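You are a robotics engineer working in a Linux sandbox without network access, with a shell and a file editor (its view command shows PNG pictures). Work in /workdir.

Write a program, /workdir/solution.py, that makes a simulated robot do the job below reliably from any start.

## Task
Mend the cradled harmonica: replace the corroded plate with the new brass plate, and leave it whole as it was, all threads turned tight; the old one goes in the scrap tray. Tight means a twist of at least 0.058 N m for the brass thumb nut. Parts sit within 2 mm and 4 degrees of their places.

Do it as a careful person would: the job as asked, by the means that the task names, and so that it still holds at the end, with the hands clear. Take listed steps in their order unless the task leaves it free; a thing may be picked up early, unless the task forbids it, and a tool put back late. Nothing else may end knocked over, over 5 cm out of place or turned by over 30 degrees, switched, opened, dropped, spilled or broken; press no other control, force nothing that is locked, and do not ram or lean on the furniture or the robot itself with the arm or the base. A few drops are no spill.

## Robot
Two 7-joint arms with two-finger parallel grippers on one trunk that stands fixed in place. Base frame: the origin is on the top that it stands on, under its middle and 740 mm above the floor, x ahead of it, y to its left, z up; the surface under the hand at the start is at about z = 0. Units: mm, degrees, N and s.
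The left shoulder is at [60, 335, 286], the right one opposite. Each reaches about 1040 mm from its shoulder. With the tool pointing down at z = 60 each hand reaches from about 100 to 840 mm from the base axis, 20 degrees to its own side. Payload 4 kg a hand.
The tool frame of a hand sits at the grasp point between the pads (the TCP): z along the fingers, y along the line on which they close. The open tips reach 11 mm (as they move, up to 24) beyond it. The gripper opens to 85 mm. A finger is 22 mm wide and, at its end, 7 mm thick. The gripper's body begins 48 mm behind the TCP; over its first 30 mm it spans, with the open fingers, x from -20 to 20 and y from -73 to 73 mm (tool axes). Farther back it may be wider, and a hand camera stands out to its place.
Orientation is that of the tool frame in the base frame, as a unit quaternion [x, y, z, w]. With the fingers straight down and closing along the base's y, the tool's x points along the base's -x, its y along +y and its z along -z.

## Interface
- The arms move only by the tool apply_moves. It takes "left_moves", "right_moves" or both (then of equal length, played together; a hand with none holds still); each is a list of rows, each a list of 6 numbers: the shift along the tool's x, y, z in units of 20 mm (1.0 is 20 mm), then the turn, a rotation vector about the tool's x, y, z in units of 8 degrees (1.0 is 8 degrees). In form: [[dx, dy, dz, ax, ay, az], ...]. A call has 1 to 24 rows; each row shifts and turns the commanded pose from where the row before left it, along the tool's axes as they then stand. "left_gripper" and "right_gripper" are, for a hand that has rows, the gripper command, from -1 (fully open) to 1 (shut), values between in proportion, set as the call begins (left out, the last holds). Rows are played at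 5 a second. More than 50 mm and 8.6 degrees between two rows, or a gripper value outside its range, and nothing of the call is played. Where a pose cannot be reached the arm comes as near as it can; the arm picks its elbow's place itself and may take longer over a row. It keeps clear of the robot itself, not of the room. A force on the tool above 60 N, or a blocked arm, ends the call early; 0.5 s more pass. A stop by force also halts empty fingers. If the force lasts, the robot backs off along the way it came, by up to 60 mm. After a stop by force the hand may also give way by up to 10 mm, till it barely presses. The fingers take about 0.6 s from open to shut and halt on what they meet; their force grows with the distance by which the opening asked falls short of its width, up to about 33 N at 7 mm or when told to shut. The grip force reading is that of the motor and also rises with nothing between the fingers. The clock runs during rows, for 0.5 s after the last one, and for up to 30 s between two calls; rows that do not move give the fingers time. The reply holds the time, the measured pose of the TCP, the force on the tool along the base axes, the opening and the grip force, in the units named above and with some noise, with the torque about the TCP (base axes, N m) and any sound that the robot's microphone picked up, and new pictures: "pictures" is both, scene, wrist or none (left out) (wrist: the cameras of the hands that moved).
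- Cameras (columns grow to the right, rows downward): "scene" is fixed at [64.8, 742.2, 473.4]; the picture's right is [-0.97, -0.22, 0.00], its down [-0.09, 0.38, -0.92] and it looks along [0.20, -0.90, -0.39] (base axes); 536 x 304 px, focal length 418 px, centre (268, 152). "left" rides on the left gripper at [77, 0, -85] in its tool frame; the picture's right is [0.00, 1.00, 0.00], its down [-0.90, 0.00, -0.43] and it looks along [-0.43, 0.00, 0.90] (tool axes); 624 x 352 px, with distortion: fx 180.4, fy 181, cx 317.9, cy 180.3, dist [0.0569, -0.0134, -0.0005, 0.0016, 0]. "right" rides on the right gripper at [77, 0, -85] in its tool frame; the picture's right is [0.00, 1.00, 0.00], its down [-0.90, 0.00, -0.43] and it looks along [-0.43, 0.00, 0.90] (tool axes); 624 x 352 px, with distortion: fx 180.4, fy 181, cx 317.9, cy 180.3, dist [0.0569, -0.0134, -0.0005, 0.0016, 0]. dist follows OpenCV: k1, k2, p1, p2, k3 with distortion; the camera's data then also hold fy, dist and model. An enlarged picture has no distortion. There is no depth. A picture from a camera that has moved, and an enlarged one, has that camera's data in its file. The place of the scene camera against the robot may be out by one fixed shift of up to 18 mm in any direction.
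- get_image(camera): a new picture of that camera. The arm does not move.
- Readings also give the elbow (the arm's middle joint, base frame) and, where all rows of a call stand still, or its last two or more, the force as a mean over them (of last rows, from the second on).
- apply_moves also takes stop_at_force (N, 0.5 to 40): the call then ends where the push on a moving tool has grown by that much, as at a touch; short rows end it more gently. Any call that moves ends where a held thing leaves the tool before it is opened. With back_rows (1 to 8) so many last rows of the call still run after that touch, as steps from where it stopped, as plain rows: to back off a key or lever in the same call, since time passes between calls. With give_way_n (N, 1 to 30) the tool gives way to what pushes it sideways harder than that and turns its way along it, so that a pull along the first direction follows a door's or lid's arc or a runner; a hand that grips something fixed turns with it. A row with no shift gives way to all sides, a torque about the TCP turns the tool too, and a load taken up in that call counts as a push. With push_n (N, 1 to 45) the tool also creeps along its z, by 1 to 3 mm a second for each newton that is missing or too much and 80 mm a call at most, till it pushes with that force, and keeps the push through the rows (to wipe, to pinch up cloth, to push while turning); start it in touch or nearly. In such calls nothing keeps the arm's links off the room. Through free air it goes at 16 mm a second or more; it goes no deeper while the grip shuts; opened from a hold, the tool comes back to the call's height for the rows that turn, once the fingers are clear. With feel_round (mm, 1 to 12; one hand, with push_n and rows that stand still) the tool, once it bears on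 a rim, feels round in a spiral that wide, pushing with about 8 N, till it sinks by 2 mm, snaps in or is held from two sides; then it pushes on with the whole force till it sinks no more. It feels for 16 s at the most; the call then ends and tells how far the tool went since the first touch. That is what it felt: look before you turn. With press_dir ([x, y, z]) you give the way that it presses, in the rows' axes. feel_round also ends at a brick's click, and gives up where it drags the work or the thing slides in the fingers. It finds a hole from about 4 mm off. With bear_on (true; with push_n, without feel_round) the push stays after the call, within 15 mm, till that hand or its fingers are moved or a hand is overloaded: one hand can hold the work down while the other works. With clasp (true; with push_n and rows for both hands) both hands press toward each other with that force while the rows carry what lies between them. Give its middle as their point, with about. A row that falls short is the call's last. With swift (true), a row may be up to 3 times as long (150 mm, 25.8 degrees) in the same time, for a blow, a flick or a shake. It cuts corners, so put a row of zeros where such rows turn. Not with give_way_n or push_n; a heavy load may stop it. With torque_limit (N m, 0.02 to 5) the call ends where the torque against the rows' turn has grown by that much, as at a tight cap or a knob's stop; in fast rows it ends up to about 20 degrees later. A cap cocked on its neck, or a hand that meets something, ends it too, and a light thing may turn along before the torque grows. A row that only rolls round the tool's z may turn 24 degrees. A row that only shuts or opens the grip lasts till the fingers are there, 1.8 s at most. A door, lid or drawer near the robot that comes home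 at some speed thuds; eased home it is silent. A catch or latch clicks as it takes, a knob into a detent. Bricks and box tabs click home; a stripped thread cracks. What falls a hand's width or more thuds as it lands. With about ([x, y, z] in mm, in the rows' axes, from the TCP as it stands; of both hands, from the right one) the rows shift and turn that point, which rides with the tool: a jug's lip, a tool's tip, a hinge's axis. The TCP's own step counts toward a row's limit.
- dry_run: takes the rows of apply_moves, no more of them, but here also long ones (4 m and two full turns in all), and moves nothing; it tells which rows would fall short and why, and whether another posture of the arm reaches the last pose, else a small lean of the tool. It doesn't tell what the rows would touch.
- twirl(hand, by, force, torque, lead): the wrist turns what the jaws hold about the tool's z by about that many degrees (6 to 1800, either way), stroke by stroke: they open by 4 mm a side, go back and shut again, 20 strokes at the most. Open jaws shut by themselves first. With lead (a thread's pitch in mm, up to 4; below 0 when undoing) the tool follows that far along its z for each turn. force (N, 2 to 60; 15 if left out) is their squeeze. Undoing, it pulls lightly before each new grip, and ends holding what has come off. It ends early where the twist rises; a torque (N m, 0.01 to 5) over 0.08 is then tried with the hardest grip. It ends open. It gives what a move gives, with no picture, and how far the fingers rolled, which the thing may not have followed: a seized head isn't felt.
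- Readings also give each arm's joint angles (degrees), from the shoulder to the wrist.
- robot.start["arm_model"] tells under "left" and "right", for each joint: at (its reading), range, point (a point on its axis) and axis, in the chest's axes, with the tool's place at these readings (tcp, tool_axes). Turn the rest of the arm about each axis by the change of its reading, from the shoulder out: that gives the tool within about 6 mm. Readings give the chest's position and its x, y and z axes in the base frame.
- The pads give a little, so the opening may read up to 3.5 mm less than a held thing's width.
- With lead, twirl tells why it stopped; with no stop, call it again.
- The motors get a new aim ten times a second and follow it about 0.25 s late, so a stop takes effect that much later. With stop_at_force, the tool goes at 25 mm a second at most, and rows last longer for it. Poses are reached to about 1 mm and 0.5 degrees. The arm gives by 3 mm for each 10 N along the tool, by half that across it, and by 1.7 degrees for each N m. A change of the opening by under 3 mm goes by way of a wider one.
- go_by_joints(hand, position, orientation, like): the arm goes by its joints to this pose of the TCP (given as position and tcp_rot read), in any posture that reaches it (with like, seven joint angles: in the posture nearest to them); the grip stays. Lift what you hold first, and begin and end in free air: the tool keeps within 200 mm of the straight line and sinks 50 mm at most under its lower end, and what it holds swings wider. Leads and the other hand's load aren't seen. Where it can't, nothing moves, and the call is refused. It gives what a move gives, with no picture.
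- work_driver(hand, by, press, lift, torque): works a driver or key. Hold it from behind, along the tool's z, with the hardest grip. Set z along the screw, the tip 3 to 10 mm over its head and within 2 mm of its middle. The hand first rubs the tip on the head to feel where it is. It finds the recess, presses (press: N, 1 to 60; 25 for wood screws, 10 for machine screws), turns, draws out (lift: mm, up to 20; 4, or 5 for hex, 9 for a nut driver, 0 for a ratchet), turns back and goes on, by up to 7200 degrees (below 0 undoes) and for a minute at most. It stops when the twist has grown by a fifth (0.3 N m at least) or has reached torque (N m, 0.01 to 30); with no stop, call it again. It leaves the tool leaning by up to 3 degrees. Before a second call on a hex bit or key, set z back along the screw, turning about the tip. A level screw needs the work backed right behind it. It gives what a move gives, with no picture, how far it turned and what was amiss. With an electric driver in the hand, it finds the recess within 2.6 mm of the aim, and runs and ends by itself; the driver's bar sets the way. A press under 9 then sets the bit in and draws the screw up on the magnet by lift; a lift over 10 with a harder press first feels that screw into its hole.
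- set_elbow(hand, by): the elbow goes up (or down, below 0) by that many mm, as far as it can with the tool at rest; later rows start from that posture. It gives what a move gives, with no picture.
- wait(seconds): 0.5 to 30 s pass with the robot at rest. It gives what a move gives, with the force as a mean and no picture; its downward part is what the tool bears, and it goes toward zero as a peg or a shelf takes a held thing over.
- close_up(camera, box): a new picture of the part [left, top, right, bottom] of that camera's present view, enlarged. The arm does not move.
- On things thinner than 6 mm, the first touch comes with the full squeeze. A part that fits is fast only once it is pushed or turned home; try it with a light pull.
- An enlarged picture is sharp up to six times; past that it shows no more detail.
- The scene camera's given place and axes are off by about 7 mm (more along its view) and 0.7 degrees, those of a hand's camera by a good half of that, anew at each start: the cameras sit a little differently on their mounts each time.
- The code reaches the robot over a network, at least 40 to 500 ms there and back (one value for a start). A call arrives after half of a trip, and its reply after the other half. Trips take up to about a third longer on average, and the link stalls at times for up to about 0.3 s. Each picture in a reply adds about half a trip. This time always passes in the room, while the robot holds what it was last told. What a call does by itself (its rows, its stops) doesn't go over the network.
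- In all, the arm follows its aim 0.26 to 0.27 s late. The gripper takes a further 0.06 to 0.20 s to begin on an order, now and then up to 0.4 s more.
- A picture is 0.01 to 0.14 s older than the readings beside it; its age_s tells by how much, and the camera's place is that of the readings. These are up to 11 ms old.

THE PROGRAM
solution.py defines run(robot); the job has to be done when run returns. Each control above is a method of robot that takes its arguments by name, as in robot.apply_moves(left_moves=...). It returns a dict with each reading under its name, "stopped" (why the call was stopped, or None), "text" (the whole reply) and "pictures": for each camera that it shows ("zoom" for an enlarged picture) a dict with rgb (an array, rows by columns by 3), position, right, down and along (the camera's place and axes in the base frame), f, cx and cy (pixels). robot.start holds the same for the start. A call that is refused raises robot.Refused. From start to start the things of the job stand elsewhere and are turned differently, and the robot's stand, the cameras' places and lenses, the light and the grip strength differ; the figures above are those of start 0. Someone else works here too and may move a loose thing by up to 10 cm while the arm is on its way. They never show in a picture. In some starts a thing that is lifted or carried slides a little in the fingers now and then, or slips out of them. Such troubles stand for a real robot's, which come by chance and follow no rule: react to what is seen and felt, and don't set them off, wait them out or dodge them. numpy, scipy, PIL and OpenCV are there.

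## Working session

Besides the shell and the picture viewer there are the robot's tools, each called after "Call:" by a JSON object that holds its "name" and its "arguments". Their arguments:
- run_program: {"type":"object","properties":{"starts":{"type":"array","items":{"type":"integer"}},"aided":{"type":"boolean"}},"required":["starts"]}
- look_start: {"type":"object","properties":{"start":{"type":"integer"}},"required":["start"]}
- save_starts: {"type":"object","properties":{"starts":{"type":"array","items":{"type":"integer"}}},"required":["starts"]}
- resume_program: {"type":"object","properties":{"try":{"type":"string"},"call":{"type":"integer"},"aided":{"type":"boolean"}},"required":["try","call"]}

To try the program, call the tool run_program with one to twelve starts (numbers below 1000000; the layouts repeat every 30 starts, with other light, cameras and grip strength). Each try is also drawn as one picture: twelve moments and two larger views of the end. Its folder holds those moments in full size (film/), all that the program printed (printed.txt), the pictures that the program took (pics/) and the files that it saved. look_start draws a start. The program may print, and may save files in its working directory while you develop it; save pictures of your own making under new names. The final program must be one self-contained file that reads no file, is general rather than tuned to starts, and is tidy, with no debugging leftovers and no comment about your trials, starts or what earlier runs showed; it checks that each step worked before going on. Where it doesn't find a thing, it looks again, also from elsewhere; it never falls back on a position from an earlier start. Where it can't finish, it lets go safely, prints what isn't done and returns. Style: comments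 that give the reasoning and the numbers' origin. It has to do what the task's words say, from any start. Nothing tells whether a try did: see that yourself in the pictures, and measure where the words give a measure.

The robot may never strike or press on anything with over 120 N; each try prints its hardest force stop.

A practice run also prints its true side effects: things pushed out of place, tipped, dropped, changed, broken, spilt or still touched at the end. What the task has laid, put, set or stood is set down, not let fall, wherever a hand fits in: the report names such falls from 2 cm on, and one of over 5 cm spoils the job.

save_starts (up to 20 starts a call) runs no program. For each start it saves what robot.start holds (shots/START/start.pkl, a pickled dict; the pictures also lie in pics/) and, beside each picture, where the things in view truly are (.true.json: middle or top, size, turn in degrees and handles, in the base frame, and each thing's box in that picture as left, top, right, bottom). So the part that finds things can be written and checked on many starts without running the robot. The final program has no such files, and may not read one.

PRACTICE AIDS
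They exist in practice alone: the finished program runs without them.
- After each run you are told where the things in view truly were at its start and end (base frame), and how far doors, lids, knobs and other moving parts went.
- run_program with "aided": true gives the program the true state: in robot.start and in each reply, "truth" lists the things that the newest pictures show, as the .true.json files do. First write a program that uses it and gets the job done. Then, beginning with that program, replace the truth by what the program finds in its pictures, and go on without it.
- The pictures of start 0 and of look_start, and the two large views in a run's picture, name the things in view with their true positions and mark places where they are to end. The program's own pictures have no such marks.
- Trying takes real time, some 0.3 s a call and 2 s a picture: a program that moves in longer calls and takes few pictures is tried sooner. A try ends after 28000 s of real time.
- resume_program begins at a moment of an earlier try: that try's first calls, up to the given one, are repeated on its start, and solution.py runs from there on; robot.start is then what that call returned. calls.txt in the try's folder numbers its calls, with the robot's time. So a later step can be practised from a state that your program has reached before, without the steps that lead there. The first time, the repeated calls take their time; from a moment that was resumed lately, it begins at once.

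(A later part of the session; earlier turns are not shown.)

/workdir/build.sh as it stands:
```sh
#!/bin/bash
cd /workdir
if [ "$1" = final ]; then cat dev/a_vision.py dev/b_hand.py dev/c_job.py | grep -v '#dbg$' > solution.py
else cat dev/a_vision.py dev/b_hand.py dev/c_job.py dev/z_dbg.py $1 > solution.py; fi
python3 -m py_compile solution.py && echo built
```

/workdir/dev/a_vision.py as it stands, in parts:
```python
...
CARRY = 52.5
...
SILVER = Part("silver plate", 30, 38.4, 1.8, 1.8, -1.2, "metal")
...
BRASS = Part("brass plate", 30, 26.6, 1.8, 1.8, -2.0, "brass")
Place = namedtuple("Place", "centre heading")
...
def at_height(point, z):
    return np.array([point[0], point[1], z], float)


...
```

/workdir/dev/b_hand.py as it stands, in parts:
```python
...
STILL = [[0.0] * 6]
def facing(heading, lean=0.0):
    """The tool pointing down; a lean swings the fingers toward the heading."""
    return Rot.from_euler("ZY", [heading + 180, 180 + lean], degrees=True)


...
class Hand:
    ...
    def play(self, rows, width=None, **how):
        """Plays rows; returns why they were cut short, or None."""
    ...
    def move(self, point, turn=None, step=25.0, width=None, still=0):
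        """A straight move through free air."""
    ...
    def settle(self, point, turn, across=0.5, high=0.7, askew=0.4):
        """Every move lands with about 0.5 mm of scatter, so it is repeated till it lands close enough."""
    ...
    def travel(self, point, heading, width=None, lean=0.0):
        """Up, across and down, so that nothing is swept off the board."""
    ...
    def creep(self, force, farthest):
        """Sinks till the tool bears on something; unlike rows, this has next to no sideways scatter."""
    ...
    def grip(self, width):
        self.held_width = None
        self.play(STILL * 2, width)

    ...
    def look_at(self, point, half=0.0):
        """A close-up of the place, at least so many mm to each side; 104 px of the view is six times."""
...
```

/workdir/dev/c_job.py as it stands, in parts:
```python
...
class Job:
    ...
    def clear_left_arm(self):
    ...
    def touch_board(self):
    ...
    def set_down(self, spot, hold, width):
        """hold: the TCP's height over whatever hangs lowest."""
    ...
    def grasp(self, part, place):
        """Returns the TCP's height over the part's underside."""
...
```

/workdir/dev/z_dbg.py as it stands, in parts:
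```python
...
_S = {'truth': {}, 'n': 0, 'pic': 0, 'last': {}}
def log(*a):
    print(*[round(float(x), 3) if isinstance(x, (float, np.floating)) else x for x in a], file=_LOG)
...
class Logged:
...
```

Call:
{"name": "run_program", "arguments": {"starts": [0,3,4,7], "aided": true}}

```text
start 0: the program crashed; ended at 576 s after 323 calls; force stops 0; side effects: harp blow is still touched; picture: runs/021_start0/film.png
truly, at the start (base frame, mm): brass plate middle [212.0, -120.0, 18.0], turned -90.0 degrees; wooden comb middle [217.0, 95.0, 33.0], turned -90.0 degrees; silver plate middle [217.0, 95.0, 39.0], turned -90.0 degrees; top cover middle [217.0, 95.0, 43.0], turned -90.0 degrees; brass thumb nut middle [217.0, 168.0, 47.0], turned -90.0 degrees; brass thumb nut middle [217.0, 22.0, 47.0], turned -90.0 degrees; corroded plate middle [217.0, 95.0, 28.0], turned -90.0 degrees; harp scrap top [317.0, -115.0, 13.0], turned -90.0 degrees; scrap tray middle [317.0, -115.0, 19.0], turned -90.0 degrees; harmonica leaflet middle [505.0, 90.0, 133.0], turned -97.0 degrees; repair board middle [262.0, 95.0, 13.0], turned -90.0 degrees; blue plug middle [459.0, -278.0, 6.0], turned -90.0 degrees; blue patch lead middle [362.0, -301.0, 3.0]; trackball ball middle [214.0, -299.0, 31.0], turned 101.0 degrees; blue plug middle [459.0, -323.0, 6.0], turned -90.0 degrees; small white dish middle [214.0, -299.0, 10.0], turned -79.0 degrees
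truly, at the end (base frame, mm): brass plate middle [216.0, 95.0, 28.0], turned -90.0 degrees; wooden comb middle [217.0, 95.0, 34.0], turned -90.0 degrees; silver plate middle [329.0, 145.0, 10.0], turned -90.0 degrees; top cover middle [266.0, 144.0, 12.0], turned -90.0 degrees; brass thumb nut middle [263.0, 44.0, 15.0], turned 157.0 degrees; brass thumb nut middle [260.0, 15.0, 15.0], turned 157.0 degrees; corroded plate middle [317.0, -114.0, 14.0], turned -90.0 degrees; harp scrap top [317.0, -115.0, 13.0], turned -90.0 degrees; repair board middle [262.0, 95.0, 13.0], turned -90.0 degrees; lower cover middle [217.0, 95.0, 34.0], turned -90.0 degrees; harmonica leaflet middle [505.0, 90.0, 133.0], turned -97.0 degrees; scrap tray middle [317.0, -115.0, 19.0], turned -90.0 degrees; red t-shirt middle [347.0, 683.0, 48.0]; red plug middle [459.0, 469.0, 6.0], turned -90.0 degrees; red patch lead middle [362.0, 492.0, 3.0]; white tub middle [325.0, 675.0, 43.0], turned -90.0 degrees
Traceback (most recent call last):
  File "solution.py", line 689, in run
    Job(robot).mend()
    ~~~~~~~~~~~~~~~^^
  File "solution.py", line 681, in mend
    self.fit(part, self.fetch(part))
                   ~~~~~~~~~~^^^^^^
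  File "solution.py", line 574, in fetch
    hold = self.grasp(part, Place(at_height(holes[0] - along(heading) * HALF_SPAN, floor), heading))
  File "solution.py", line 541, in grasp
    raise Slipped()
<run_path>.Slipped

start 3: the program crashed; ended at 559 s after 318 calls; force stops 0; side effects: harp blow is still touched; picture: runs/021_start3/film.png
truly, at the start (base frame, mm): brass plate middle [212.0, -120.0, 18.0], turned -90.0 degrees; wooden comb middle [217.0, 95.0, 33.0], turned -90.0 degrees; silver plate middle [217.0, 95.0, 39.0], turned -90.0 degrees; top cover middle [217.0, 95.0, 43.0], turned -90.0 degrees; brass thumb nut middle [217.0, 22.0, 47.0], turned -90.0 degrees; corroded plate middle [217.0, 95.0, 28.0], turned -90.0 degrees; harp scrap top [317.0, -115.0, 13.0], turned -90.0 degrees; harmonica leaflet middle [514.0, 189.0, 133.0], turned -86.0 degrees; scrap tray middle [317.0, -115.0, 19.0], turned -90.0 degrees; red plug middle [459.0, 468.0, 6.0], turned -90.0 degrees; blue plug middle [459.0, -278.0, 6.0], turned -90.0 degrees; red plug middle [459.0, 514.0, 6.0], turned -90.0 degrees; blue plug middle [459.0, -324.0, 6.0], turned -90.0 degrees; blue patch lead middle [362.0, -301.0, 3.0]; red patch lead middle [362.0, 492.0, 3.0]; trackball ball middle [209.0, -282.0, 31.0], turned 83.0 degrees
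truly, at the end (base frame, mm): brass plate middle [216.0, 94.0, 28.0], turned -90.0 degrees; wooden comb middle [216.0, 94.0, 34.0], turned -90.0 degrees; silver plate middle [330.0, 144.0, 10.0], turned -90.0 degrees; top cover middle [267.0, 146.0, 12.0], turned -90.0 degrees; brass thumb nut middle [262.0, 46.0, 15.0], turned 157.0 degrees; brass thumb nut middle [261.0, 16.0, 15.0], turned 157.0 degrees; corroded plate middle [316.0, -113.0, 14.0], turned -90.0 degrees; harp scrap top [317.0, -115.0, 13.0], turned -90.0 degrees; repair board middle [262.0, 95.0, 13.0], turned -90.0 degrees; lower cover middle [216.0, 94.0, 34.0], turned -90.0 degrees; harmonica leaflet middle [514.0, 189.0, 133.0], turned -86.0 degrees; scrap tray middle [317.0, -115.0, 19.0], turned -90.0 degrees; red t-shirt middle [347.0, 683.0, 48.0]; white tub middle [325.0, 675.0, 43.0], turned -90.0 degrees; red plug middle [459.0, 468.0, 6.0], turned -90.0 degrees; red patch lead middle [362.0, 492.0, 3.0]
Traceback (most recent call last):
  File "solution.py", line 689, in run
    Job(robot).mend()
    ~~~~~~~~~~~~~~~^^
  File "solution.py", line 681, in mend
    self.fit(part, self.fetch(part))
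                   ~~~~~~~~~~^^^^^^
  File "solution.py", line 574, in fetch
    hold = self.grasp(part, Place(at_height(holes[0] - along(heading) * HALF_SPAN, floor), heading))
  File "solution.py", line 541, in grasp
    raise Slipped()
<run_path>.Slipped

start 4: the program crashed; ended at 355 s after 170 calls; force stops 0; side effects: harp blow is still touched; picture: runs/021_start4/film.png
truly, at the start (base frame, mm): brass plate middle [212.0, -120.0, 18.0], turned -90.0 degrees; top cover middle [217.0, 95.0, 43.0], turned -90.0 degrees; harp scrap top [317.0, -115.0, 13.0], turned -90.0 degrees; harmonica leaflet middle [503.0, -17.0, 133.0], turned -87.0 degrees; scrap tray middle [317.0, -115.0, 19.0], turned -90.0 degrees; blue plug middle [459.0, -278.0, 6.0], turned -90.0 degrees; red plug middle [459.0, 468.0, 6.0], turned -90.0 degrees; blue patch lead middle [362.0, -301.0, 3.0]; blue plug middle [459.0, -324.0, 6.0], turned -90.0 degrees; red plug middle [459.0, 514.0, 6.0], turned -90.0 degrees; trackball ball middle [222.0, -296.0, 31.0], turned 90.0 degrees; red patch lead middle [362.0, 492.0, 3.0]; small white dish middle [222.0, -296.0, 10.0], turned -90.0 degrees; repair board middle [262.0, 95.0, 13.0], turned -90.0 degrees; green t-shirt middle [319.0, -489.0, 50.0]; white tub middle [325.0, -485.0, 43.0], turned -90.0 degrees
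truly, at the end (base frame, mm): brass plate middle [212.0, -120.0, 18.0], turned -90.0 degrees; wooden comb middle [217.0, 95.0, 33.0], turned -90.0 degrees; silver plate middle [216.0, 95.0, 39.0], turned -90.0 degrees; top cover middle [269.0, 147.0, 12.0], turned -90.0 degrees; brass thumb nut middle [262.0, 45.0, 15.0], turned 157.0 degrees; harp scrap top [317.0, -115.0, 13.0], turned -90.0 degrees; lower cover middle [217.0, 95.0, 34.0], turned -90.0 degrees; repair board middle [262.0, 95.0, 13.0], turned -90.0 degrees; scrap tray middle [317.0, -115.0, 19.0], turned -90.0 degrees; harmonica leaflet middle [503.0, -17.0, 133.0], turned -87.0 degrees; red t-shirt middle [347.0, 683.0, 48.0]; white tub middle [325.0, 675.0, 43.0], turned -90.0 degrees; red patch lead middle [362.0, 492.0, 3.0]; red plug middle [459.0, 514.0, 6.0], turned -90.0 degrees; red plug middle [459.0, 468.0, 6.0], turned -90.0 degrees; trackball ball middle [222.0, -296.0, 31.0], turned 90.0 degrees
Traceback (most recent call last):
  File "solution.py", line 689, in run
    Job(robot).mend()
    ~~~~~~~~~~~~~~~^^
  File "solution.py", line 677, in mend
    self.set_down(self.spots[part], self.lift_off(part), part.width)
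                                    ~~~~~~~~~~~~~^^^^^^
  File "solution.py", line 547, in lift_off
    hold = self.grasp(part, Place(at_height(self.middle, part.seat), self.heading))
  File "solution.py", line 541, in grasp
    raise Slipped()
<run_path>.Slipped

start 7: the program crashed; ended at 491 s after 292 calls; force stops 0; side effects: harp blow is still touched; picture: runs/021_start7/film.png
truly, at the start (base frame, mm): brass plate middle [212.0, -120.0, 18.0], turned -90.0 degrees; wooden comb middle [217.0, 95.0, 33.0], turned -90.0 degrees; silver plate middle [217.0, 95.0, 39.0], turned -90.0 degrees; top cover middle [217.0, 95.0, 43.0], turned -90.0 degrees; brass thumb nut middle [217.0, 168.0, 47.0], turned -90.0 degrees; brass thumb nut middle [217.0, 22.0, 47.0], turned -90.0 degrees; corroded plate middle [217.0, 95.0, 28.0], turned -90.0 degrees; harp scrap top [317.0, -115.0, 13.0], turned -90.0 degrees; harmonica leaflet middle [497.0, -12.0, 133.0], turned -90.0 degrees; scrap tray middle [317.0, -115.0, 19.0], turned -90.0 degrees; blue plug middle [459.0, -278.0, 6.0], turned -90.0 degrees; red plug middle [459.0, 469.0, 6.0], turned -90.0 degrees; blue patch lead middle [362.0, -301.0, 3.0]; blue plug middle [459.0, -323.0, 6.0], turned -90.0 degrees; red patch lead middle [362.0, 492.0, 3.0]; red plug middle [459.0, 514.0, 6.0], turned -90.0 degrees
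truly, at the end (base frame, mm): brass plate middle [216.0, 96.0, 28.0], turned -90.0 degrees; wooden comb middle [216.0, 96.0, 34.0], turned -90.0 degrees; silver plate middle [332.0, 147.0, 10.0], turned -90.0 degrees; top cover middle [265.0, 145.0, 12.0], turned -89.0 degrees; brass thumb nut middle [261.0, 45.0, 15.0], turned 157.0 degrees; brass thumb nut middle [262.0, 15.0, 15.0], turned 158.0 degrees; corroded plate middle [314.0, -115.0, 14.0], turned -91.0 degrees; harp scrap top [316.0, -115.0, 13.0], turned -90.0 degrees; repair board middle [261.0, 95.0, 13.0], turned -90.0 degrees; lower cover middle [216.0, 96.0, 34.0], turned -90.0 degrees; harmonica leaflet middle [497.0, -12.0, 133.0], turned -90.0 degrees; scrap tray middle [316.0, -115.0, 19.0], turned -90.0 degrees; red t-shirt middle [347.0, 683.0, 48.0]; white tub middle [325.0, 675.0, 43.0], turned -90.0 degrees; red plug middle [459.0, 469.0, 6.0], turned -90.0 degrees; red patch lead middle [362.0, 492.0, 3.0]
Traceback (most recent call last):
  File "solution.py", line 689, in run
    Job(robot).mend()
    ~~~~~~~~~~~~~~~^^
  File "solution.py", line 681, in mend
    self.fit(part, self.fetch(part))
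                   ~~~~~~~~~~^^^^^^
  File "solution.py", line 574, in fetch
    hold = self.grasp(part, Place(at_height(holes[0] - along(heading) * HALF_SPAN, floor), heading))
  File "solution.py", line 541, in grasp
    raise Slipped()
<run_path>.Slipped
```

```bash
cd /workdir && for s in 0 3 7; do echo == $s; grep -v '^  #' runs/021_start$s/log.txt | grep  '^fit\|^grasp\|^lying\|^in hand' | cut -c1-200 | tail -13; tail -7 runs/021_start$s/log.txt | cut -c1-200; done; echo == 4;  tail -9 runs/021_start4/log.txt | cut -c1-200
```

```text
== 0
in hand [ 72.91  -0.83  16.   -72.96  -0.81  16.  ] span 145.868
grasp corroded plate 29.8 -0.8
in hand [ 72.55  -1.08  20.8  -73.03  -0.94  20.8 ] span 145.588
lying 145.786
grasp brass plate 29.7 -2.6
in hand [ 72.29  -0.81  19.   -73.79  -0.96  19.  ] span 146.086
fit brass plate 0.3 [-0.43 -0.68]
lying 145.481
grasp comb 28.2 2.375
in hand [ 73.09  -0.84  15.9  -72.28  -1.08  15.9 ] span 145.374
fit comb -0.3 [0.49 0.3 ]
lying 145.599
grasp silver plate 22.9 1.7
  #319 t569 n1  p [328.9 144.8  35.5] h89.9 F [-0.8  0.1  0.6] T [0.02, 0.01, 0.01] w 36.2 g 0.1 
settled after 3 [-0.48  0.42  0.1 ]
  #320 t572 n12 {'push_n': 1.0} p [329.  144.6  32. ] h89.9 F [0.  0.  0.5] T [-0.03, 0.09, 0.0] w 36.2 g 0.1 
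  #321 t574 n5 {'push_n': 1.0} p [328.9 144.4  32. ] h89.9 F [0.5 0.4 1.2] T [0.0, 0.02, -0.03] w 36.2 g 0.6 
  #322 t575 n2 {'right_': 0.46} p [329.6 145.2  34.1] h90.0 F [0.2 0.  3.2] T [-0.05, 0.0, -0.04] w 22.9 g 0.1 
  #323 t576 n2  p [329.6 145.1  34.1] h90.0 F [0.  0.5 4. ] T [-0.05, 0.0, 0.01] w 22.9 g 0.0 
grasp silver plate 22.9 1.7
== 3
in hand [ 73.76  -0.81  16.4  -72.17  -0.86  16.4 ] span 145.932
grasp corroded plate 29.9 -1.0
in hand [ 73.2   -0.87  20.6  -72.68  -0.68  20.6 ] span 145.875
lying 145.573
grasp brass plate 29.9 -1.5
in hand [ 72.66  -0.8   20.1  -72.48  -0.67  20.1 ] span 145.146
fit brass plate 0.3 [0.49 0.2 ]
lying 145.633
grasp comb 28.1 2.275
in hand [ 73.64  -1.39  15.8  -72.19  -1.07  15.8 ] span 145.834
fit comb 0.0 [-0.4  -0.57]
lying 145.357
grasp silver plate 23.1 1.9
  #314 t551 n1  p [330.2 143.7  35.7] h90.4 F [0.6 0.  0.6] T [0.05, 0.02, 0.01] w 35.9 g 0.1 
settled after 9 [ 0.12 -0.07  0.3 ]
  #315 t554 n12 {'push_n': 1.0} p [330.2 143.6  31.8] h90.4 F [ 0.  -0.6  0.6] T [-0.03, -0.01, 0.02] w 35.9 g 0.2 
  #316 t556 n5 {'push_n': 1.0} p [330.1 143.6  31.8] h90.4 F [ 0.2 -0.4  1.2] T [0.03, 0.06, 0.01] w 35.9 g 0.1 
  #317 t558 n2 {'right_': 0.46} p [330.3 144.7  34.3] h90.4 F [-0.5  0.3  3. ] T [-0.01, 0.04, -0.02] w 23.1 g 0.6 
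  #318 t558 n2  p [330.3 144.7  34.3] h90.4 F [-0.8  0.5  4.2] T [0.02, 0.03, -0.01] w 23.1 g 0.5 
grasp silver plate 23.1 1.9
== 7
in hand [ 72.48  -0.87  16.1  -72.7   -0.85  16.1 ] span 145.179
grasp corroded plate 30.1 -1.2
in hand [ 73.58  -0.71  20.4  -73.18  -0.9   20.4 ] span 146.765
lying 145.699
grasp brass plate 29.9 -1.7
in hand [ 72.3   -0.77  19.89 -73.21  -0.5   19.9 ] span 145.513
fit brass plate 0.2 [ 0.4  -0.08]
lying 145.847
grasp comb 27.9 2.175
in hand [ 72.5   -0.77  15.7  -73.75  -0.43  15.7 ] span 146.25
fit comb -0.1 [-0.07 -0.24]
lying 145.544
grasp silver plate 23.1 2.0
  #288 t484 n1  p [331.2 146.3  35.5] h90.6 F [0.3 0.3 0.5] T [-0.03, 0.02, 0.0] w 36.1 g 0.0 
settled after 4 [ 0.62 -0.28  0.1 ]
  #289 t487 n12 {'push_n': 1.0} p [331.  147.   31.9] h90.6 F [-0.   0.1  0.4] T [0.01, -0.01, 0.02] w 36.1 g 0.0 
  #290 t489 n5 {'push_n': 1.0} p [330.8 146.8  31.9] h90.6 F [0.2 0.5 1.3] T [0.01, -0.01, 0.03] w 36.1 g 0.3 
  #291 t490 n2 {'right_': 0.46} p [331.8 147.4  34.4] h90.6 F [ 0.2 -0.1  3.4] T [0.01, 0.0, -0.01] w 23.1 g 0.2 
  #292 t491 n2  p [331.8 147.4  34.4] h90.6 F [0.7 0.1 4.5] T [0.01, -0.01, 0.02] w 23.1 g 0.1 
grasp silver plate 23.1 2.0
== 4
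  #164 t345 n1  p [217.   94.   61.2] h90.2 F [-1.2  1.  -0.4] T [-0.02, 0.01, -0.01] w 35.7 g 0.1 
  #165 t346 n1  p [217.1  94.1  61.2] h90.2 F [-0.4  0.1 -0.3] T [0.0, -0.04, -0.01] w 35.7 g 0.0 
  #166 t347 n1  p [217.5  93.2  61.1] h90.2 F [-0.7  0.7  0.3] T [-0.01, 0.01, 0.03] w 35.7 g 0.0 
  #167 t348 n1  p [216.9  94.4  59.9] h90.2 F [-0.9  1.4  0.4] T [0.01, 0.01, 0.05] w 35.7 g 0.1 
  #168 t348 n1  p [216.9  94.2  60.7] h90.2 F [-0.8 -1.1  0.3] T [-0.03, 0.0, -0.03] w 35.7 g 0.0 
settled after 17 [-0.24 -0.06  0.1 ]
  #169 t354 n2 {'right_': 0.46} p [216.6  94.9  63.9] h90.2 F [ 0.1 -0.3  5.2] T [-0.01, 0.0, 0.01] w 22.8 g 0.0 
  #170 t355 n2  p [216.6  94.9  63.9] h90.2 F [ 0.2 -0.3  5.3] T [0.0, -0.01, -0.02] w 22.8 g 0.0 
grasp silver plate 22.8 2.1
```

```bash
cd /workdir && cat > dev/x1.py <<'E'

def true_of(name):
    return [x for x in _S['truth'] if name in x['name']]

def run(robot):
    robot = Logged(robot)
    job = Job(robot); hand = job.hand
    job.clear_left_arm()
    hand.travel([*hand.p[:2], max(hand.p[2], 310)], hand.heading)
    hand.travel([212, -120, 150], 90)
    job.spots = {SILVER: Place(np.array([290., 150, 9]), 90)}
    job.touch_board()
    hand.travel([212, -120, 90], 90, 50)
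    hold = job.grasp(BRASS._replace(tips=-3.5), Place(np.array([212., -120, 17]), 90))
    hand.move(hand.p + [0, 0, 4], step=2)
    hand.move(at_height(hand.p, CARRY + hold), step=10)
    hand.travel([290, -5, hand.p[2]], 90)
    hand.travel([290, 190, hand.p[2]], 90)
    hand.travel([335, 150, hand.p[2]], 90)
    job.set_down(Place(np.array([335., 150, 9]), 90), 23.4, 36)
    variants = [
        ("staged", [(31, {}), (27.5, {}), (24, {})]),
        ("gentle28", [(28, {})]),
        ("gentle26", [(26, {})]),
        ("push5", [(23, dict(push_n=5))]),
        ("push10", [(23, dict(push_n=10))]),
        ("push5staged", [(31, dict(push_n=5)), (27.5, dict(push_n=5)), (24, dict(push_n=5))]),
        ("direct", [(23, {})]),
        ("push20", [(23, dict(push_n=20))]),
    ]
    for name, steps in variants:
        hand.travel([335, 150, 70], 90, 36)
        hand.play(STILL, pictures="wrist")
        t = true_of('brass plate')[0]
        c = np.array(t['centre'])
        log('== variant', name, c, t['yaw'], t['tilt'])
        hand.travel([c[0], c[1], 36], t['yaw'] + 180, 36)
        hand.creep(1.0, 28)
        if steps[0][1]:
            hand.play(STILL * 8, **steps[0][1])
        for w, how in steps:
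            hand.play(STILL * 3, w, **how)
        hand.play(STILL * 3)
        hand.move(hand.p + [0, 0, 10], step=4, still=2)
        hand.play(STILL, pictures="wrist")
        t = true_of('brass plate')[0]
        log('== result', name, hand.width, t['centre'], t['tilt'])
        hand.creep(1.5, 28)
        hand.grip(38)
E
./build.sh dev/x1.py
```

```text
built
```

Call:
{"name": "run_program", "arguments": {"starts": [0,4], "aided": true}}

```text
start 0: the program ran to its end; ended at 288 s after 149 calls; force stops 0; side effects: none; picture: runs/022_start0/film.png
truly, at the start (base frame, mm): brass plate middle [212.0, -120.0, 18.0], turned -90.0 degrees; wooden comb middle [217.0, 95.0, 33.0], turned -90.0 degrees; silver plate middle [217.0, 95.0, 39.0], turned -90.0 degrees; top cover middle [217.0, 95.0, 43.0], turned -90.0 degrees; brass thumb nut middle [217.0, 168.0, 47.0], turned -90.0 degrees; brass thumb nut middle [217.0, 22.0, 47.0], turned -90.0 degrees; corroded plate middle [217.0, 95.0, 28.0], turned -90.0 degrees; harp scrap top [317.0, -115.0, 13.0], turned -90.0 degrees; scrap tray middle [317.0, -115.0, 19.0], turned -90.0 degrees; harmonica leaflet middle [505.0, 90.0, 133.0], turned -97.0 degrees; repair board middle [262.0, 95.0, 13.0], turned -90.0 degrees; blue plug middle [459.0, -278.0, 6.0], turned -90.0 degrees; blue patch lead middle [362.0, -301.0, 3.0]; trackball ball middle [214.0, -299.0, 31.0], turned 101.0 degrees; blue plug middle [459.0, -323.0, 6.0], turned -90.0 degrees; small white dish middle [214.0, -299.0, 10.0], turned -79.0 degrees
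truly, at the end (base frame, mm): brass plate middle [336.0, 151.0, 10.0], turned -90.0 degrees; wooden comb middle [217.0, 95.0, 33.0], turned -90.0 degrees; silver plate middle [217.0, 95.0, 39.0], turned -90.0 degrees; top cover middle [217.0, 95.0, 43.0], turned -90.0 degrees; brass thumb nut middle [217.0, 168.0, 47.0], turned -90.0 degrees; brass thumb nut middle [217.0, 22.0, 47.0], turned -90.0 degrees; corroded plate middle [217.0, 95.0, 28.0], turned -90.0 degrees; harp scrap top [317.0, -115.0, 13.0], turned -90.0 degrees; repair board middle [262.0, 95.0, 13.0], turned -90.0 degrees; lower cover middle [217.0, 95.0, 34.0], turned -90.0 degrees; harmonica leaflet middle [505.0, 90.0, 133.0], turned -97.0 degrees; scrap tray middle [317.0, -115.0, 19.0], turned -90.0 degrees; red t-shirt middle [347.0, 683.0, 48.0]; red plug middle [459.0, 469.0, 6.0], turned -90.0 degrees; red patch lead middle [362.0, 492.0, 3.0]; white tub middle [325.0, 675.0, 43.0], turned -90.0 degrees

start 4: the program ran to its end; ended at 297 s after 164 calls; force stops 0; side effects: none; picture: runs/022_start4/film.png
truly, at the start (base frame, mm): brass plate middle [212.0, -120.0, 18.0], turned -90.0 degrees; top cover middle [217.0, 95.0, 43.0], turned -90.0 degrees; harp scrap top [317.0, -115.0, 13.0], turned -90.0 degrees; harmonica leaflet middle [503.0, -17.0, 133.0], turned -87.0 degrees; scrap tray middle [317.0, -115.0, 19.0], turned -90.0 degrees; blue plug middle [459.0, -278.0, 6.0], turned -90.0 degrees; red plug middle [459.0, 468.0, 6.0], turned -90.0 degrees; blue patch lead middle [362.0, -301.0, 3.0]; blue plug middle [459.0, -324.0, 6.0], turned -90.0 degrees; red plug middle [459.0, 514.0, 6.0], turned -90.0 degrees; trackball ball middle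 [222.0, -296.0, 31.0], turned 90.0 degrees; red patch lead middle [362.0, 492.0, 3.0]; small white dish middle [222.0, -296.0, 10.0], turned -90.0 degrees; repair board middle [262.0, 95.0, 13.0], turned -90.0 degrees; green t-shirt middle [319.0, -489.0, 50.0]; white tub middle [325.0, -485.0, 43.0], turned -90.0 degrees
truly, at the end (base frame, mm): brass plate middle [338.0, 152.0, 10.0], turned -90.0 degrees; wooden comb middle [217.0, 95.0, 33.0], turned -90.0 degrees; silver plate middle [217.0, 95.0, 39.0], turned -90.0 degrees; top cover middle [217.0, 95.0, 43.0], turned -90.0 degrees; brass thumb nut middle [217.0, 168.0, 47.0], turned -90.0 degrees; corroded plate middle [217.0, 95.0, 28.0], turned -90.0 degrees; harp scrap top [317.0, -115.0, 13.0], turned -90.0 degrees; repair board middle [262.0, 95.0, 13.0], turned -90.0 degrees; lower cover middle [217.0, 95.0, 34.0], turned -90.0 degrees; harmonica leaflet middle [503.0, -17.0, 133.0], turned -87.0 degrees; scrap tray middle [317.0, -115.0, 19.0], turned -90.0 degrees; red t-shirt middle [347.0, 683.0, 48.0]; white tub middle [325.0, 675.0, 43.0], turned -90.0 degrees; red plug middle [459.0, 468.0, 6.0], turned -90.0 degrees; red patch lead middle [362.0, 492.0, 3.0]; red plug middle [459.0, 514.0, 6.0], turned -90.0 degrees
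```

```bash
cd /workdir; grep '^==' runs/022_start4/log.txt; sed -n '/== variant/,$p' runs/022_start0/log.txt | grep -v "push_n': 1\.\|pictur" | cut -c1-150 | sed 's/T \[[^]]*\]//' | head -90
```

```text
== variant staged [335. 150.  10.] -90.0 0
== result staged 23.1 [336.0, 150.0, 10.0] 0
== variant gentle28 [336. 150.  10.] -90.0 0
== result gentle28 28.1 [336.0, 150.0, 10.0] 0
== variant gentle26 [336. 150.  10.] -90.0 0
== result gentle26 26.1 [336.0, 150.0, 10.0] 0
== variant push5 [336. 150.  10.] -90.0 0
== result push5 23.1 [336.0, 150.0, 10.0] 0
== variant push10 [336. 150.  10.] -90.0 0
== result push10 22.5 [338.0, 152.0, 10.0] 0
== variant push5staged [338. 152.  10.] -90.0 0
== result push5staged 23.1 [338.0, 152.0, 10.0] 0
== variant direct [338. 152.  10.] -90.0 0
== result direct 23.2 [338.0, 152.0, 10.0] 0
== variant push20 [338. 152.  10.] -90.0 0
== result push20 22.6 [339.0, 152.0, 10.0] 0
== variant staged [335. 151.  10.] -90.0 0
  #30 t64 n2 {'right_': 0.15} p [334.5 151.8  69.2] h89.9 F [-0.7  0.1 -1.2]  w 36.6 g 0.1 
  #31 t66 n4  p [336.1 149.9  35.7] h90.0 F [-0.6 -0.4  0.4]  w 36.6 g 0.0 
  #34 t73 n3 {'right_': 0.27} p [336.2 150.3  32.6] h90.0 F [-0.3 -0.   1.4]  w 31.4 g 0.1 
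  #35 t74 n3 {'right_': 0.35} p [335.3 150.8  33.4] h90.0 F [-1.2 -0.3  4.4]  w 27.6 g 1.2 
  #36 t76 n3 {'right_': 0.44} p [336.2 150.5  34.1] h90.0 F [-0.8 -0.1  4.5]  w 24.6 g 0.1 
  #37 t78 n3  p [336.3 150.5  34.1] h90.0 F [-0.6  0.2  5.5]  w 24.6 g 0.0 
  #38 t80 n6  p [335.8 150.   42.8] h89.9 F [ 0.  -0.2  0.1]  w 24.6 g 0.0 
== result staged 24.6 [336.0, 151.0, 10.0] 0
  #43 t91 n2 {'right_': 0.11} p [335.8 149.9  34. ] h90.0 F [-0.1 -0.   0.3]  w 38.6 g 0.1 
  #44 t92 n3  p [337.7 149.5  70.8] h90.0 F [-0.1 -0.2 -0.1]  w 38.6 g 0.1 
  #45 t94 n2 {'right_': 0.15} p [335.  150.3  69.1] h90.0 F [ 0.1 -0.3 -0.1]  w 36.2 g 0.1 
== variant gentle28 [336. 151.  10.] -90.0 0
  #47 t96 n2 {'right_': 0.15} p [335.7 151.5  69. ] h90.0 F [-0.3  0.6 -0.6]  w 36.2 g 0.1 
  #48 t98 n4  p [336.7 150.3  35.3] h90.0 F [-0.2  0.5 -0.5]  w 36.2 g 0.1 
  #51 t105 n3 {'right_': 0.34} p [336.7 151.1  33.3] h90.0 F [-0.7 -0.   2.4]  w 28.4 g 0.7 
  #52 t106 n3  p [336.7 151.1  33.3] h90.0 F [-0.3 -0.1  2.8]  w 28.4 g 0.6 
  #53 t108 n5  p [336.5 152.5  43. ] h90.0 F [ 0.1 -0.2  0.4]  w 28.4 g 0.1 
== result gentle28 28.4 [336.0, 151.0, 10.0] 0
  #58 t119 n2 {'right_': 0.11} p [336.8 152.6  33.4] h90.0 F [0.1 0.3 0.2]  w 38.3 g 0.0 
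  #59 t120 n3  p [337.7 153.4  69.8] h90.0 F [ 0.3 -0.6  0.7]  w 38.3 g 0.1 
  #60 t122 n2 {'right_': 0.15} p [335.4 149.7  70.1] h90.0 F [-0.4 -0.2 -0.1]  w 36.4 g 0.0 
== variant gentle26 [336. 151.  10.] -90.0 0
  #62 t124 n2 {'right_': 0.15} p [335.4 149.6  69.9] h90.0 F [-0.2 -0.4 -0.1]  w 36.4 g 0.0 
  #63 t126 n4  p [335.2 152.2  34.8] h90.0 F [ 0.4  0.2 -0.5]  w 36.4 g 0.1 
  #66 t133 n3 {'right_': 0.39} p [336.1 152.7  34.1] h90.0 F [ 0.1 -0.5  5. ]  w 26.8 g 0.7 
  #67 t134 n3  p [336.1 152.7  34.1] h90.0 F [0.4 0.1 5.6]  w 26.8 g 0.5 
  #68 t136 n6  p [336.  152.5  44.3] h90.0 F [ 0.  -0.3  0.4]  w 26.8 g 0.0 
== result gentle26 26.8 [336.0, 151.0, 10.0] 0
  #73 t147 n2 {'right_': 0.11} p [336.2 152.8  32.7] h90.0 F [ 0.2 -0.2  0.7]  w 37.4 g 0.0 
  #74 t148 n3  p [337.4 153.2  70. ] h90.0 F [ 0.3 -0.7  0.4]  w 37.4 g 0.0 
  #75 t150 n2 {'right_': 0.15} p [335.4 150.4  69.4] h90.0 F [0.2 0.6 0.4]  w 35.8 g 0.1 
== variant push5 [336. 151.  10.] -90.0 0
  #77 t152 n2 {'right_': 0.15} p [336.2 151.6  68.9] h90.0 F [-0.1  1.4 -0.6]  w 35.8 g 0.0 
  #78 t154 n4  p [334.1 151.3  35.2] h90.0 F [ 0.2 -0.3  0.1]  w 35.8 g 0.1 
  #81 t162 n8 {'push_n': 5} p [334.2 151.7  31.8] h90.0 F [-0.8 -1.8  5. ]  w 35.8 g 0.1 
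  #82 t163 n3 {'push_n': 5, 'right_': 0.46} p [335.  153.   34.1] h90.5 F [-0.2  0.4  6.2]  w 22.2 g 0.0 
  #83 t165 n3  p [335.  153.   34.1] h90.5 F [0.1 1.1 5.5]  w 22.2 g 0.0 
  #84 t166 n5  p [335.  150.9  40.1] h90.2 F [ 0.1  0.3 -0.1]  w 22.8 g 0.1 
== result push5 22.8 [336.0, 151.0, 10.0] 0
  #88 t175 n2 {'right_': 0.11} p [334.4 151.4  34. ] h90.2 F [-0.4 -0.1  0.5]  w 38.1 g 0.1 
  #89 t176 n3  p [334.7 150.3  69.8] h90.2 F [-0.8 -0.8 -0.2]  w 38.1 g 0.0 
  #90 t178 n2 {'right_': 0.15} p [335.6 149.2  69.9] h90.2 F [0.2 0.8 0.5]  w 36.6 g 0.1 
== variant push10 [336. 151.  10.] -90.0 0
  #92 t180 n2 {'right_': 0.15} p [336.3 150.1  68.7] h90.2 F [-1.2 -0.1 -0.1]  w 36.6 g 0.1 
  #93 t182 n4  p [335.1 151.3  34.9] h90.2 F [-0.1 -0.2  0.3]  w 36.6 g 0.0 
  #96 t189 n8 {'push_n': 10} p [335.4 151.   31.5] h90.2 F [-1.4 -2.9  9.1]  w 36.6 g 1.0 
  #97 t191 n3 {'push_n': 10, 'right_': 0.46} p [336.  152.5  34. ] h90.2 F [-0.7 -1.1 10. ]  w 22.3 g 2.2 
  #98 t193 n3  p [336.  152.5  34. ] h90.2 F [-0.5 -1.1 10. ]  w 22.3 g 1.4 
  #99 t195 n5  p [334.9 150.5  38.4] h90.2 F [ 0.   0.1 -0. ]  w 23.1 g 0.0 
== result push10 23.1 [336.0, 151.0, 10.0] 0
  #103 t203 n2 {'right_': 0.11} p [335.  150.6  33.2] h90.2 F [-0.1  0.   0.7]  w 38.3 g 0.0 
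  #104 t205 n3  p [334.4 152.   69.7] h90.2 F [-0.6 -0.8  0.5]  w 38.3 g 0.1 
  #105 t206 n2 {'right_': 0.15} p [335.1 151.   69.9] h89.7 F [ 0.4 -0.2 -0.5]  w 35.9 g 0.1 
== variant push5staged [336. 151.  10.] -90.0 0
  #107 t209 n2 {'right_': 0.15} p [336.6 150.5  68.7] h89.7 F [0.  0.5 0. ]  w 35.9 g 0.1 
  #108 t210 n4  p [336.  150.6  35.7] h89.7 F [-0.9  0.6  0.7]  w 35.9 g 0.1 
  #111 t218 n8 {'push_n': 5} p [335.8 150.6  31.6] h89.7 F [-0.6 -0.8  5. ]  w 36.2 g 0.1 
  #112 t220 n3 {'push_n': 5, 'right_': 0.27} p [335.5 151.   32.2] h89.7 F [-0.8 -0.6  4.6]  w 30.9 g 1.2 
  #113 t222 n3 {'push_n': 5, 'right_': 0.35} p [335.7 151.4  33.9] h89.8 F [-1.  -0.2  5.6]  w 26.8 g 1.0 
  #114 t224 n3 {'push_n': 5, 'right_': 0.44} p [336.1 151.3  34.3] h90.1 F [0.7 0.2 4.8]  w 23.1 g 0.0 
  #115 t226 n3  p [335.6 151.3  34.3] h90.0 F [0.4 0.4 5.3]  w 22.7 g 0.3 
  #116 t228 n5  p [334.4 151.2  40.3] h90.0 F [-0.2 -0.1 -0. ]  w 23.7 g 0.1 
== result push5staged 23.7 [335.0, 151.0, 10.0] 0
  #120 t236 n2 {'right_': 0.11} p [334.3 150.7  34. ] h90.0 F [-0.1  0.2  0.1]  w 37.5 g 0.1 
  #121 t237 n3  p [334.9 149.8  69.1] h90.2 F [ 0.4 -0.2  0. ]  w 37.5 g 0.0 
  #122 t239 n2 {'right_': 0.15} p [335.  150.3  70.2] h90.2 F [-0.3 -0.3  0.5]  w 35.8 g 0.1 
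== variant direct [335. 151.  10.] -90.0 0
  #124 t241 n2 {'right_': 0.15} p [334.8 151.1  69.8] h90.0 F [-0.6 -1.  -0.1]  w 35.7 g 0.1 
  #125 t243 n4  p [334.4 151.5  36. ] h90.1 F [0.  0.4 0.9]  w 35.7 g 0.0 
  #128 t250 n3 {'right_': 0.46} p [334.7 152.2  34. ] h90.1 F [-0.5  0.   2.9]  w 22.6 g 0.2 
  #129 t251 n3  p [334.7 152.2  34. ] h90.1 F [-0.2  0.3  3.9]  w 22.6 g 0.9 
  #130 t253 n6  p [333.8 152.5  43.9] h90.1 F [-0.1  0.   0.1]  w 22.6 g 0.1 
== result direct 22.6 [334.0, 151.0, 10.0] 0
  #135 t264 n2 {'right_': 0.11} p [334.2 151.9  34.1] h90.1 F [0.2 0.1 0.1]  w 38.0 g 0.2 
  #136 t265 n3  p [332.4 152.5  70.5] h90.1 F [-0.7 -0.7 -0.5]  w 38.0 g 0.1 
  #137 t267 n2 {'right_': 0.15} p [334.2 150.5  70. ] h89.7 F [-0.7  0.8  0.7]  w 36.4 g 0.1 
== variant push20 [334. 151.  10.] -90.0 0
  #139 t269 n2 {'right_': 0.15} p [334.1 150.5  69.9] h89.7 F [1.  0.1 0.7]  w 36.4 g 0.0 
  #140 t271 n4  p [334.3 150.7  35.7] h89.7 F [ 0.5 -0.6 -0.8]  w 36.4 g 0.1 
  #143 t278 n8 {'push_n': 20} p [334.8 150.9  31.5] h89.6 F [-3.  -6.2 18. ]  w 37.5 g 3.7 
  #144 t280 n3 {'push_n': 20, 'right_': 0.46} p [335.7 152.8  33.6] h89.8 F [-1.2 -3.5 20.2]  w 23.5 g 3.5 
  #145 t282 n3  p [335.7 152.8  33.7] h89.8 F [-1.4 -3.2 19.4]  w 23.5 g 3.7 
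  #146 t284 n5  p [335.5 152.4  34. ] h89.8 F [1.2 1.7 4.5]  w 22.9 g 0.6 
== result push20 22.9 [336.0, 152.0, 10.0] 0
  #149 t288 n2 {'right_': 0.11} p [335.1 151.   34.2] h89.8 F [-0.4 -0.1  0.3]  w 38.2 g 0.0 
```

```bash
cd /workdir && cat > dev/x2.py <<'E'

def true_of(name):
    return [x for x in _S['truth'] if name in x['name']]

def run(robot):
    robot = Logged(robot)
    job = Job(robot); hand = job.hand
    job.clear_left_arm()
    hand.travel([*hand.p[:2], max(hand.p[2], 310)], hand.heading)
    hand.travel([212, -120, 150], 90)
    job.spots = {SILVER: Place(np.array([290., 150, 9]), 90)}
    job.touch_board()
    hand.travel([212, -120, 90], 90, 50)
    def where():
        hand.play(STILL, pictures="wrist")
        return true_of('brass plate')[0]
    # depth of grip on the rails
    for tips in (-0.2, -0.6, -1.0, -1.5, -2.0):
        t = where(); c = np.array(t['centre'])
        point = np.array([c[0], c[1], 17 + tips + 23.4])
        hand.travel(point + [0, 0, 8], t['yaw'] + 180, 36)
        hand.settle(point, facing(t['yaw'] + 180), 0.9, 0.2, 0.6)
        z = hand.p[2]
        hand.grip(23); hand.play(STILL * 2)
        log('== rails overlap', 18.8 - (z - 23.4), 'width', hand.width, 'rose', hand.p[2] - z)
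        hand.grip(38)
        hand.travel([212, -120, 70], 90, 36)
    t = where(); c = np.array(t['centre'])
    hold = job.grasp(BRASS._replace(tips=-3.5), Place(np.array([c[0], c[1], 17]), t['yaw'] + 180))
    hand.move(hand.p + [0, 0, 4], step=2)
    hand.move(at_height(hand.p, CARRY + hold), step=10)
    hand.travel([290, -5, hand.p[2]], 90)
    hand.travel([290, 190, hand.p[2]], 90)
    hand.travel([335, 150, hand.p[2]], 90)
    job.set_down(Place(np.array([335., 150, 9]), 90), 23.4, 36)
    hand.travel([335, 150, 45], 90, 16)
    hand.look_at(hand.p - [0, 0, 20], 5)
    for lean in (25, 40, 55):
        hand.travel([335, 150, 70], 90, 36)
        t = where(); c = np.array(t['centre'])
        a = np.radians(lean)
        z = 9 + 23 * np.cos(a) + 11 * np.sin(a)
        y = c[1] - 23 * np.sin(a) + 11 * np.cos(a)
        hand.move([c[0], y, 70], facing(90, lean))
        hand.move([c[0], y, z + 4], step=10, still=1)
        for i in range(3):
            hand.play(STILL * 8, push_n=1.5, press_dir=list(hand.turn.inv().apply([0, 0, -1])))
        z0 = hand.p[2]
        hand.grip(23); hand.play(STILL * 2)
        log('== lean', lean, 'touch', z0 - z, 'width', hand.width, 'rose', hand.p[2] - z0)
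        hand.move(hand.p + [0, 0, 10], step=4, still=2)
        t = where()
        log('== result', hand.width, t['centre'], t['tilt'])
        hand.move(hand.p - [0, 0, 8], step=4, still=2)
        hand.grip(38)
        hand.move(at_height(hand.p, 70))
    # drag
    for w, f in ((14, 3), (14, 8)):
        hand.travel([335, 150, 70], 90, w)
        t = where(); c = np.array(t['centre'])
        hand.travel([c[0], c[1], 40], t['yaw'] + 180)
        hand.creep(1.5, 30)
        p0, h0 = hand.p, hand.heading
        hand.play(STILL * 4 + [[0.1, 0, 0, 0, 0, 0]] * 8, push_n=f)
        hand.play([[0, 0, 0, 0, 0, 0.25]] * 8, push_n=f)
        log('== drag', f, 'hand moved', hand.p - p0, hand.heading - h0, 'from', c, t['yaw'])
        hand.move(at_height(hand.p, 70))
        t = where()
        log('== result', t['centre'], t['yaw'])
E
./build.sh dev/x2.py
```

```text
built
```

Call:
{"name": "run_program", "arguments": {"starts": [0,4], "aided": true}}

```text
start 0: the program ran to its end; ended at 277 s after 178 calls; force stops 0; side effects: none; picture: runs/023_start0/film.png
truly, at the start (base frame, mm): brass plate middle [212.0, -120.0, 18.0], turned -90.0 degrees; wooden comb middle [217.0, 95.0, 33.0], turned -90.0 degrees; silver plate middle [217.0, 95.0, 39.0], turned -90.0 degrees; top cover middle [217.0, 95.0, 43.0], turned -90.0 degrees; brass thumb nut middle [217.0, 168.0, 47.0], turned -90.0 degrees; brass thumb nut middle [217.0, 22.0, 47.0], turned -90.0 degrees; corroded plate middle [217.0, 95.0, 28.0], turned -90.0 degrees; harp scrap top [317.0, -115.0, 13.0], turned -90.0 degrees; scrap tray middle [317.0, -115.0, 19.0], turned -90.0 degrees; harmonica leaflet middle [505.0, 90.0, 133.0], turned -97.0 degrees; repair board middle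 [262.0, 95.0, 13.0], turned -90.0 degrees; blue plug middle [459.0, -278.0, 6.0], turned -90.0 degrees; blue patch lead middle [362.0, -301.0, 3.0]; trackball ball middle [214.0, -299.0, 31.0], turned 101.0 degrees; blue plug middle [459.0, -323.0, 6.0], turned -90.0 degrees; small white dish middle [214.0, -299.0, 10.0], turned -79.0 degrees
truly, at the end (base frame, mm): brass plate middle [337.0, 151.0, 10.0], turned -90.0 degrees; wooden comb middle [217.0, 95.0, 33.0], turned -90.0 degrees; silver plate middle [217.0, 95.0, 39.0], turned -90.0 degrees; top cover middle [217.0, 95.0, 43.0], turned -90.0 degrees; brass thumb nut middle [217.0, 168.0, 47.0], turned -90.0 degrees; brass thumb nut middle [217.0, 22.0, 47.0], turned -90.0 degrees; corroded plate middle [217.0, 95.0, 28.0], turned -90.0 degrees; harp scrap top [317.0, -115.0, 13.0], turned -90.0 degrees; repair board middle [262.0, 95.0, 13.0], turned -90.0 degrees; lower cover middle [217.0, 95.0, 34.0], turned -90.0 degrees; harmonica leaflet middle [505.0, 90.0, 133.0], turned -97.0 degrees; scrap tray middle [317.0, -115.0, 19.0], turned -90.0 degrees; red plug middle [459.0, 469.0, 6.0], turned -90.0 degrees; red patch lead middle [362.0, 492.0, 3.0]; red t-shirt middle [347.0, 683.0, 48.0]; white tub middle [325.0, 675.0, 43.0], turned -90.0 degrees

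start 4: the program ran to its end; ended at 252 s after 178 calls; force stops 0; side effects: none; picture: runs/023_start4/film.png
truly, at the start (base frame, mm): brass plate middle [212.0, -120.0, 18.0], turned -90.0 degrees; top cover middle [217.0, 95.0, 43.0], turned -90.0 degrees; harp scrap top [317.0, -115.0, 13.0], turned -90.0 degrees; harmonica leaflet middle [503.0, -17.0, 133.0], turned -87.0 degrees; scrap tray middle [317.0, -115.0, 19.0], turned -90.0 degrees; blue plug middle [459.0, -278.0, 6.0], turned -90.0 degrees; red plug middle [459.0, 468.0, 6.0], turned -90.0 degrees; blue patch lead middle [362.0, -301.0, 3.0]; blue plug middle [459.0, -324.0, 6.0], turned -90.0 degrees; red plug middle [459.0, 514.0, 6.0], turned -90.0 degrees; trackball ball middle [222.0, -296.0, 31.0], turned 90.0 degrees; red patch lead middle [362.0, 492.0, 3.0]; small white dish middle [222.0, -296.0, 10.0], turned -90.0 degrees; repair board middle [262.0, 95.0, 13.0], turned -90.0 degrees; green t-shirt middle [319.0, -489.0, 50.0]; white tub middle [325.0, -485.0, 43.0], turned -90.0 degrees
truly, at the end (base frame, mm): brass plate middle [329.0, 150.0, 10.0], turned -90.0 degrees; wooden comb middle [217.0, 95.0, 33.0], turned -90.0 degrees; silver plate middle [217.0, 95.0, 39.0], turned -90.0 degrees; top cover middle [217.0, 95.0, 43.0], turned -90.0 degrees; brass thumb nut middle [217.0, 168.0, 47.0], turned -90.0 degrees; corroded plate middle [217.0, 95.0, 28.0], turned -90.0 degrees; harp scrap top [317.0, -115.0, 13.0], turned -90.0 degrees; repair board middle [262.0, 95.0, 13.0], turned -90.0 degrees; lower cover middle [217.0, 95.0, 34.0], turned -90.0 degrees; harmonica leaflet middle [503.0, -17.0, 133.0], turned -87.0 degrees; scrap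 tray middle [317.0, -115.0, 19.0], turned -90.0 degrees; red t-shirt middle [347.0, 683.0, 48.0]; red patch lead middle [362.0, 492.0, 3.0]; white tub middle [325.0, 675.0, 43.0], turned -90.0 degrees; red plug middle [459.0, 468.0, 6.0], turned -90.0 degrees; red plug middle [459.0, 514.0, 6.0], turned -90.0 degrees
```

```bash
cd /workdir; grep '^==' runs/023_start0/log.txt runs/023_start4/log.txt -h; ls runs/023_start0/pics/*zoom.png
```

```text
== rails overlap 2.1 width 22.9 rose 2.0
== rails overlap 2.6 width 30.1 rose -0.1
== rails overlap 2.6 width 22.7 rose 2.4
== rails overlap 3.2 width 30.1 rose 0.0
== rails overlap 3.6 width 29.9 rose 0.1
== lean 25 touch -0.194 width 29.1 rose 0.6
== result 29.1 [336.0, 149.0, 18.0] 0
== lean 40 touch -0.39 width 29.8 rose 0.7
== result 29.8 [336.0, 150.0, 19.0] 0
== lean 55 touch -0.203 width 30.0 rose 0.4
== result 30.0 [337.0, 151.0, 20.0] 0
== drag 3 hand moved [ 0.4 16.3  0. ] -15.846 from [337. 151.  10.] -90.0
== result [337.0, 151.0, 10.0] -90.0
== drag 8 hand moved [ 1.6 16.9 -0.1] -15.848 from [337. 151.  10.] -90.0
== result [337.0, 151.0, 10.0] -90.0
== rails overlap 1.8 width 22.6 rose 2.0
== rails overlap 2.4 width 22.4 rose 2.4
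== rails overlap 3.0 width 30.0 rose 0.1
== rails overlap 3.2 width 30.1 rose 0.0
== rails overlap 3.8 width 30.1 rose -0.1
== lean 25 touch -0.194 width 29.3 rose 0.7
== result 29.3 [334.0, 149.0, 19.0] 0
== lean 40 touch -0.19 width 29.3 rose 0.4
== result 29.3 [331.0, 149.0, 19.0] 0
== lean 55 touch -0.103 width 29.9 rose 0.5
== result 29.9 [329.0, 148.0, 20.0] 0
== drag 3 hand moved [ 0.2 16.8  0.1] -15.525 from [329. 149.  10.] -90.0
== result [329.0, 149.0, 10.0] -90.0
== drag 8 hand moved [ 1.5 16.8  0. ] -15.936 from [329. 149.  10.] -90.0
== result [329.0, 150.0, 10.0] -90.0
runs/023_start0/pics/139_zoom.png
```

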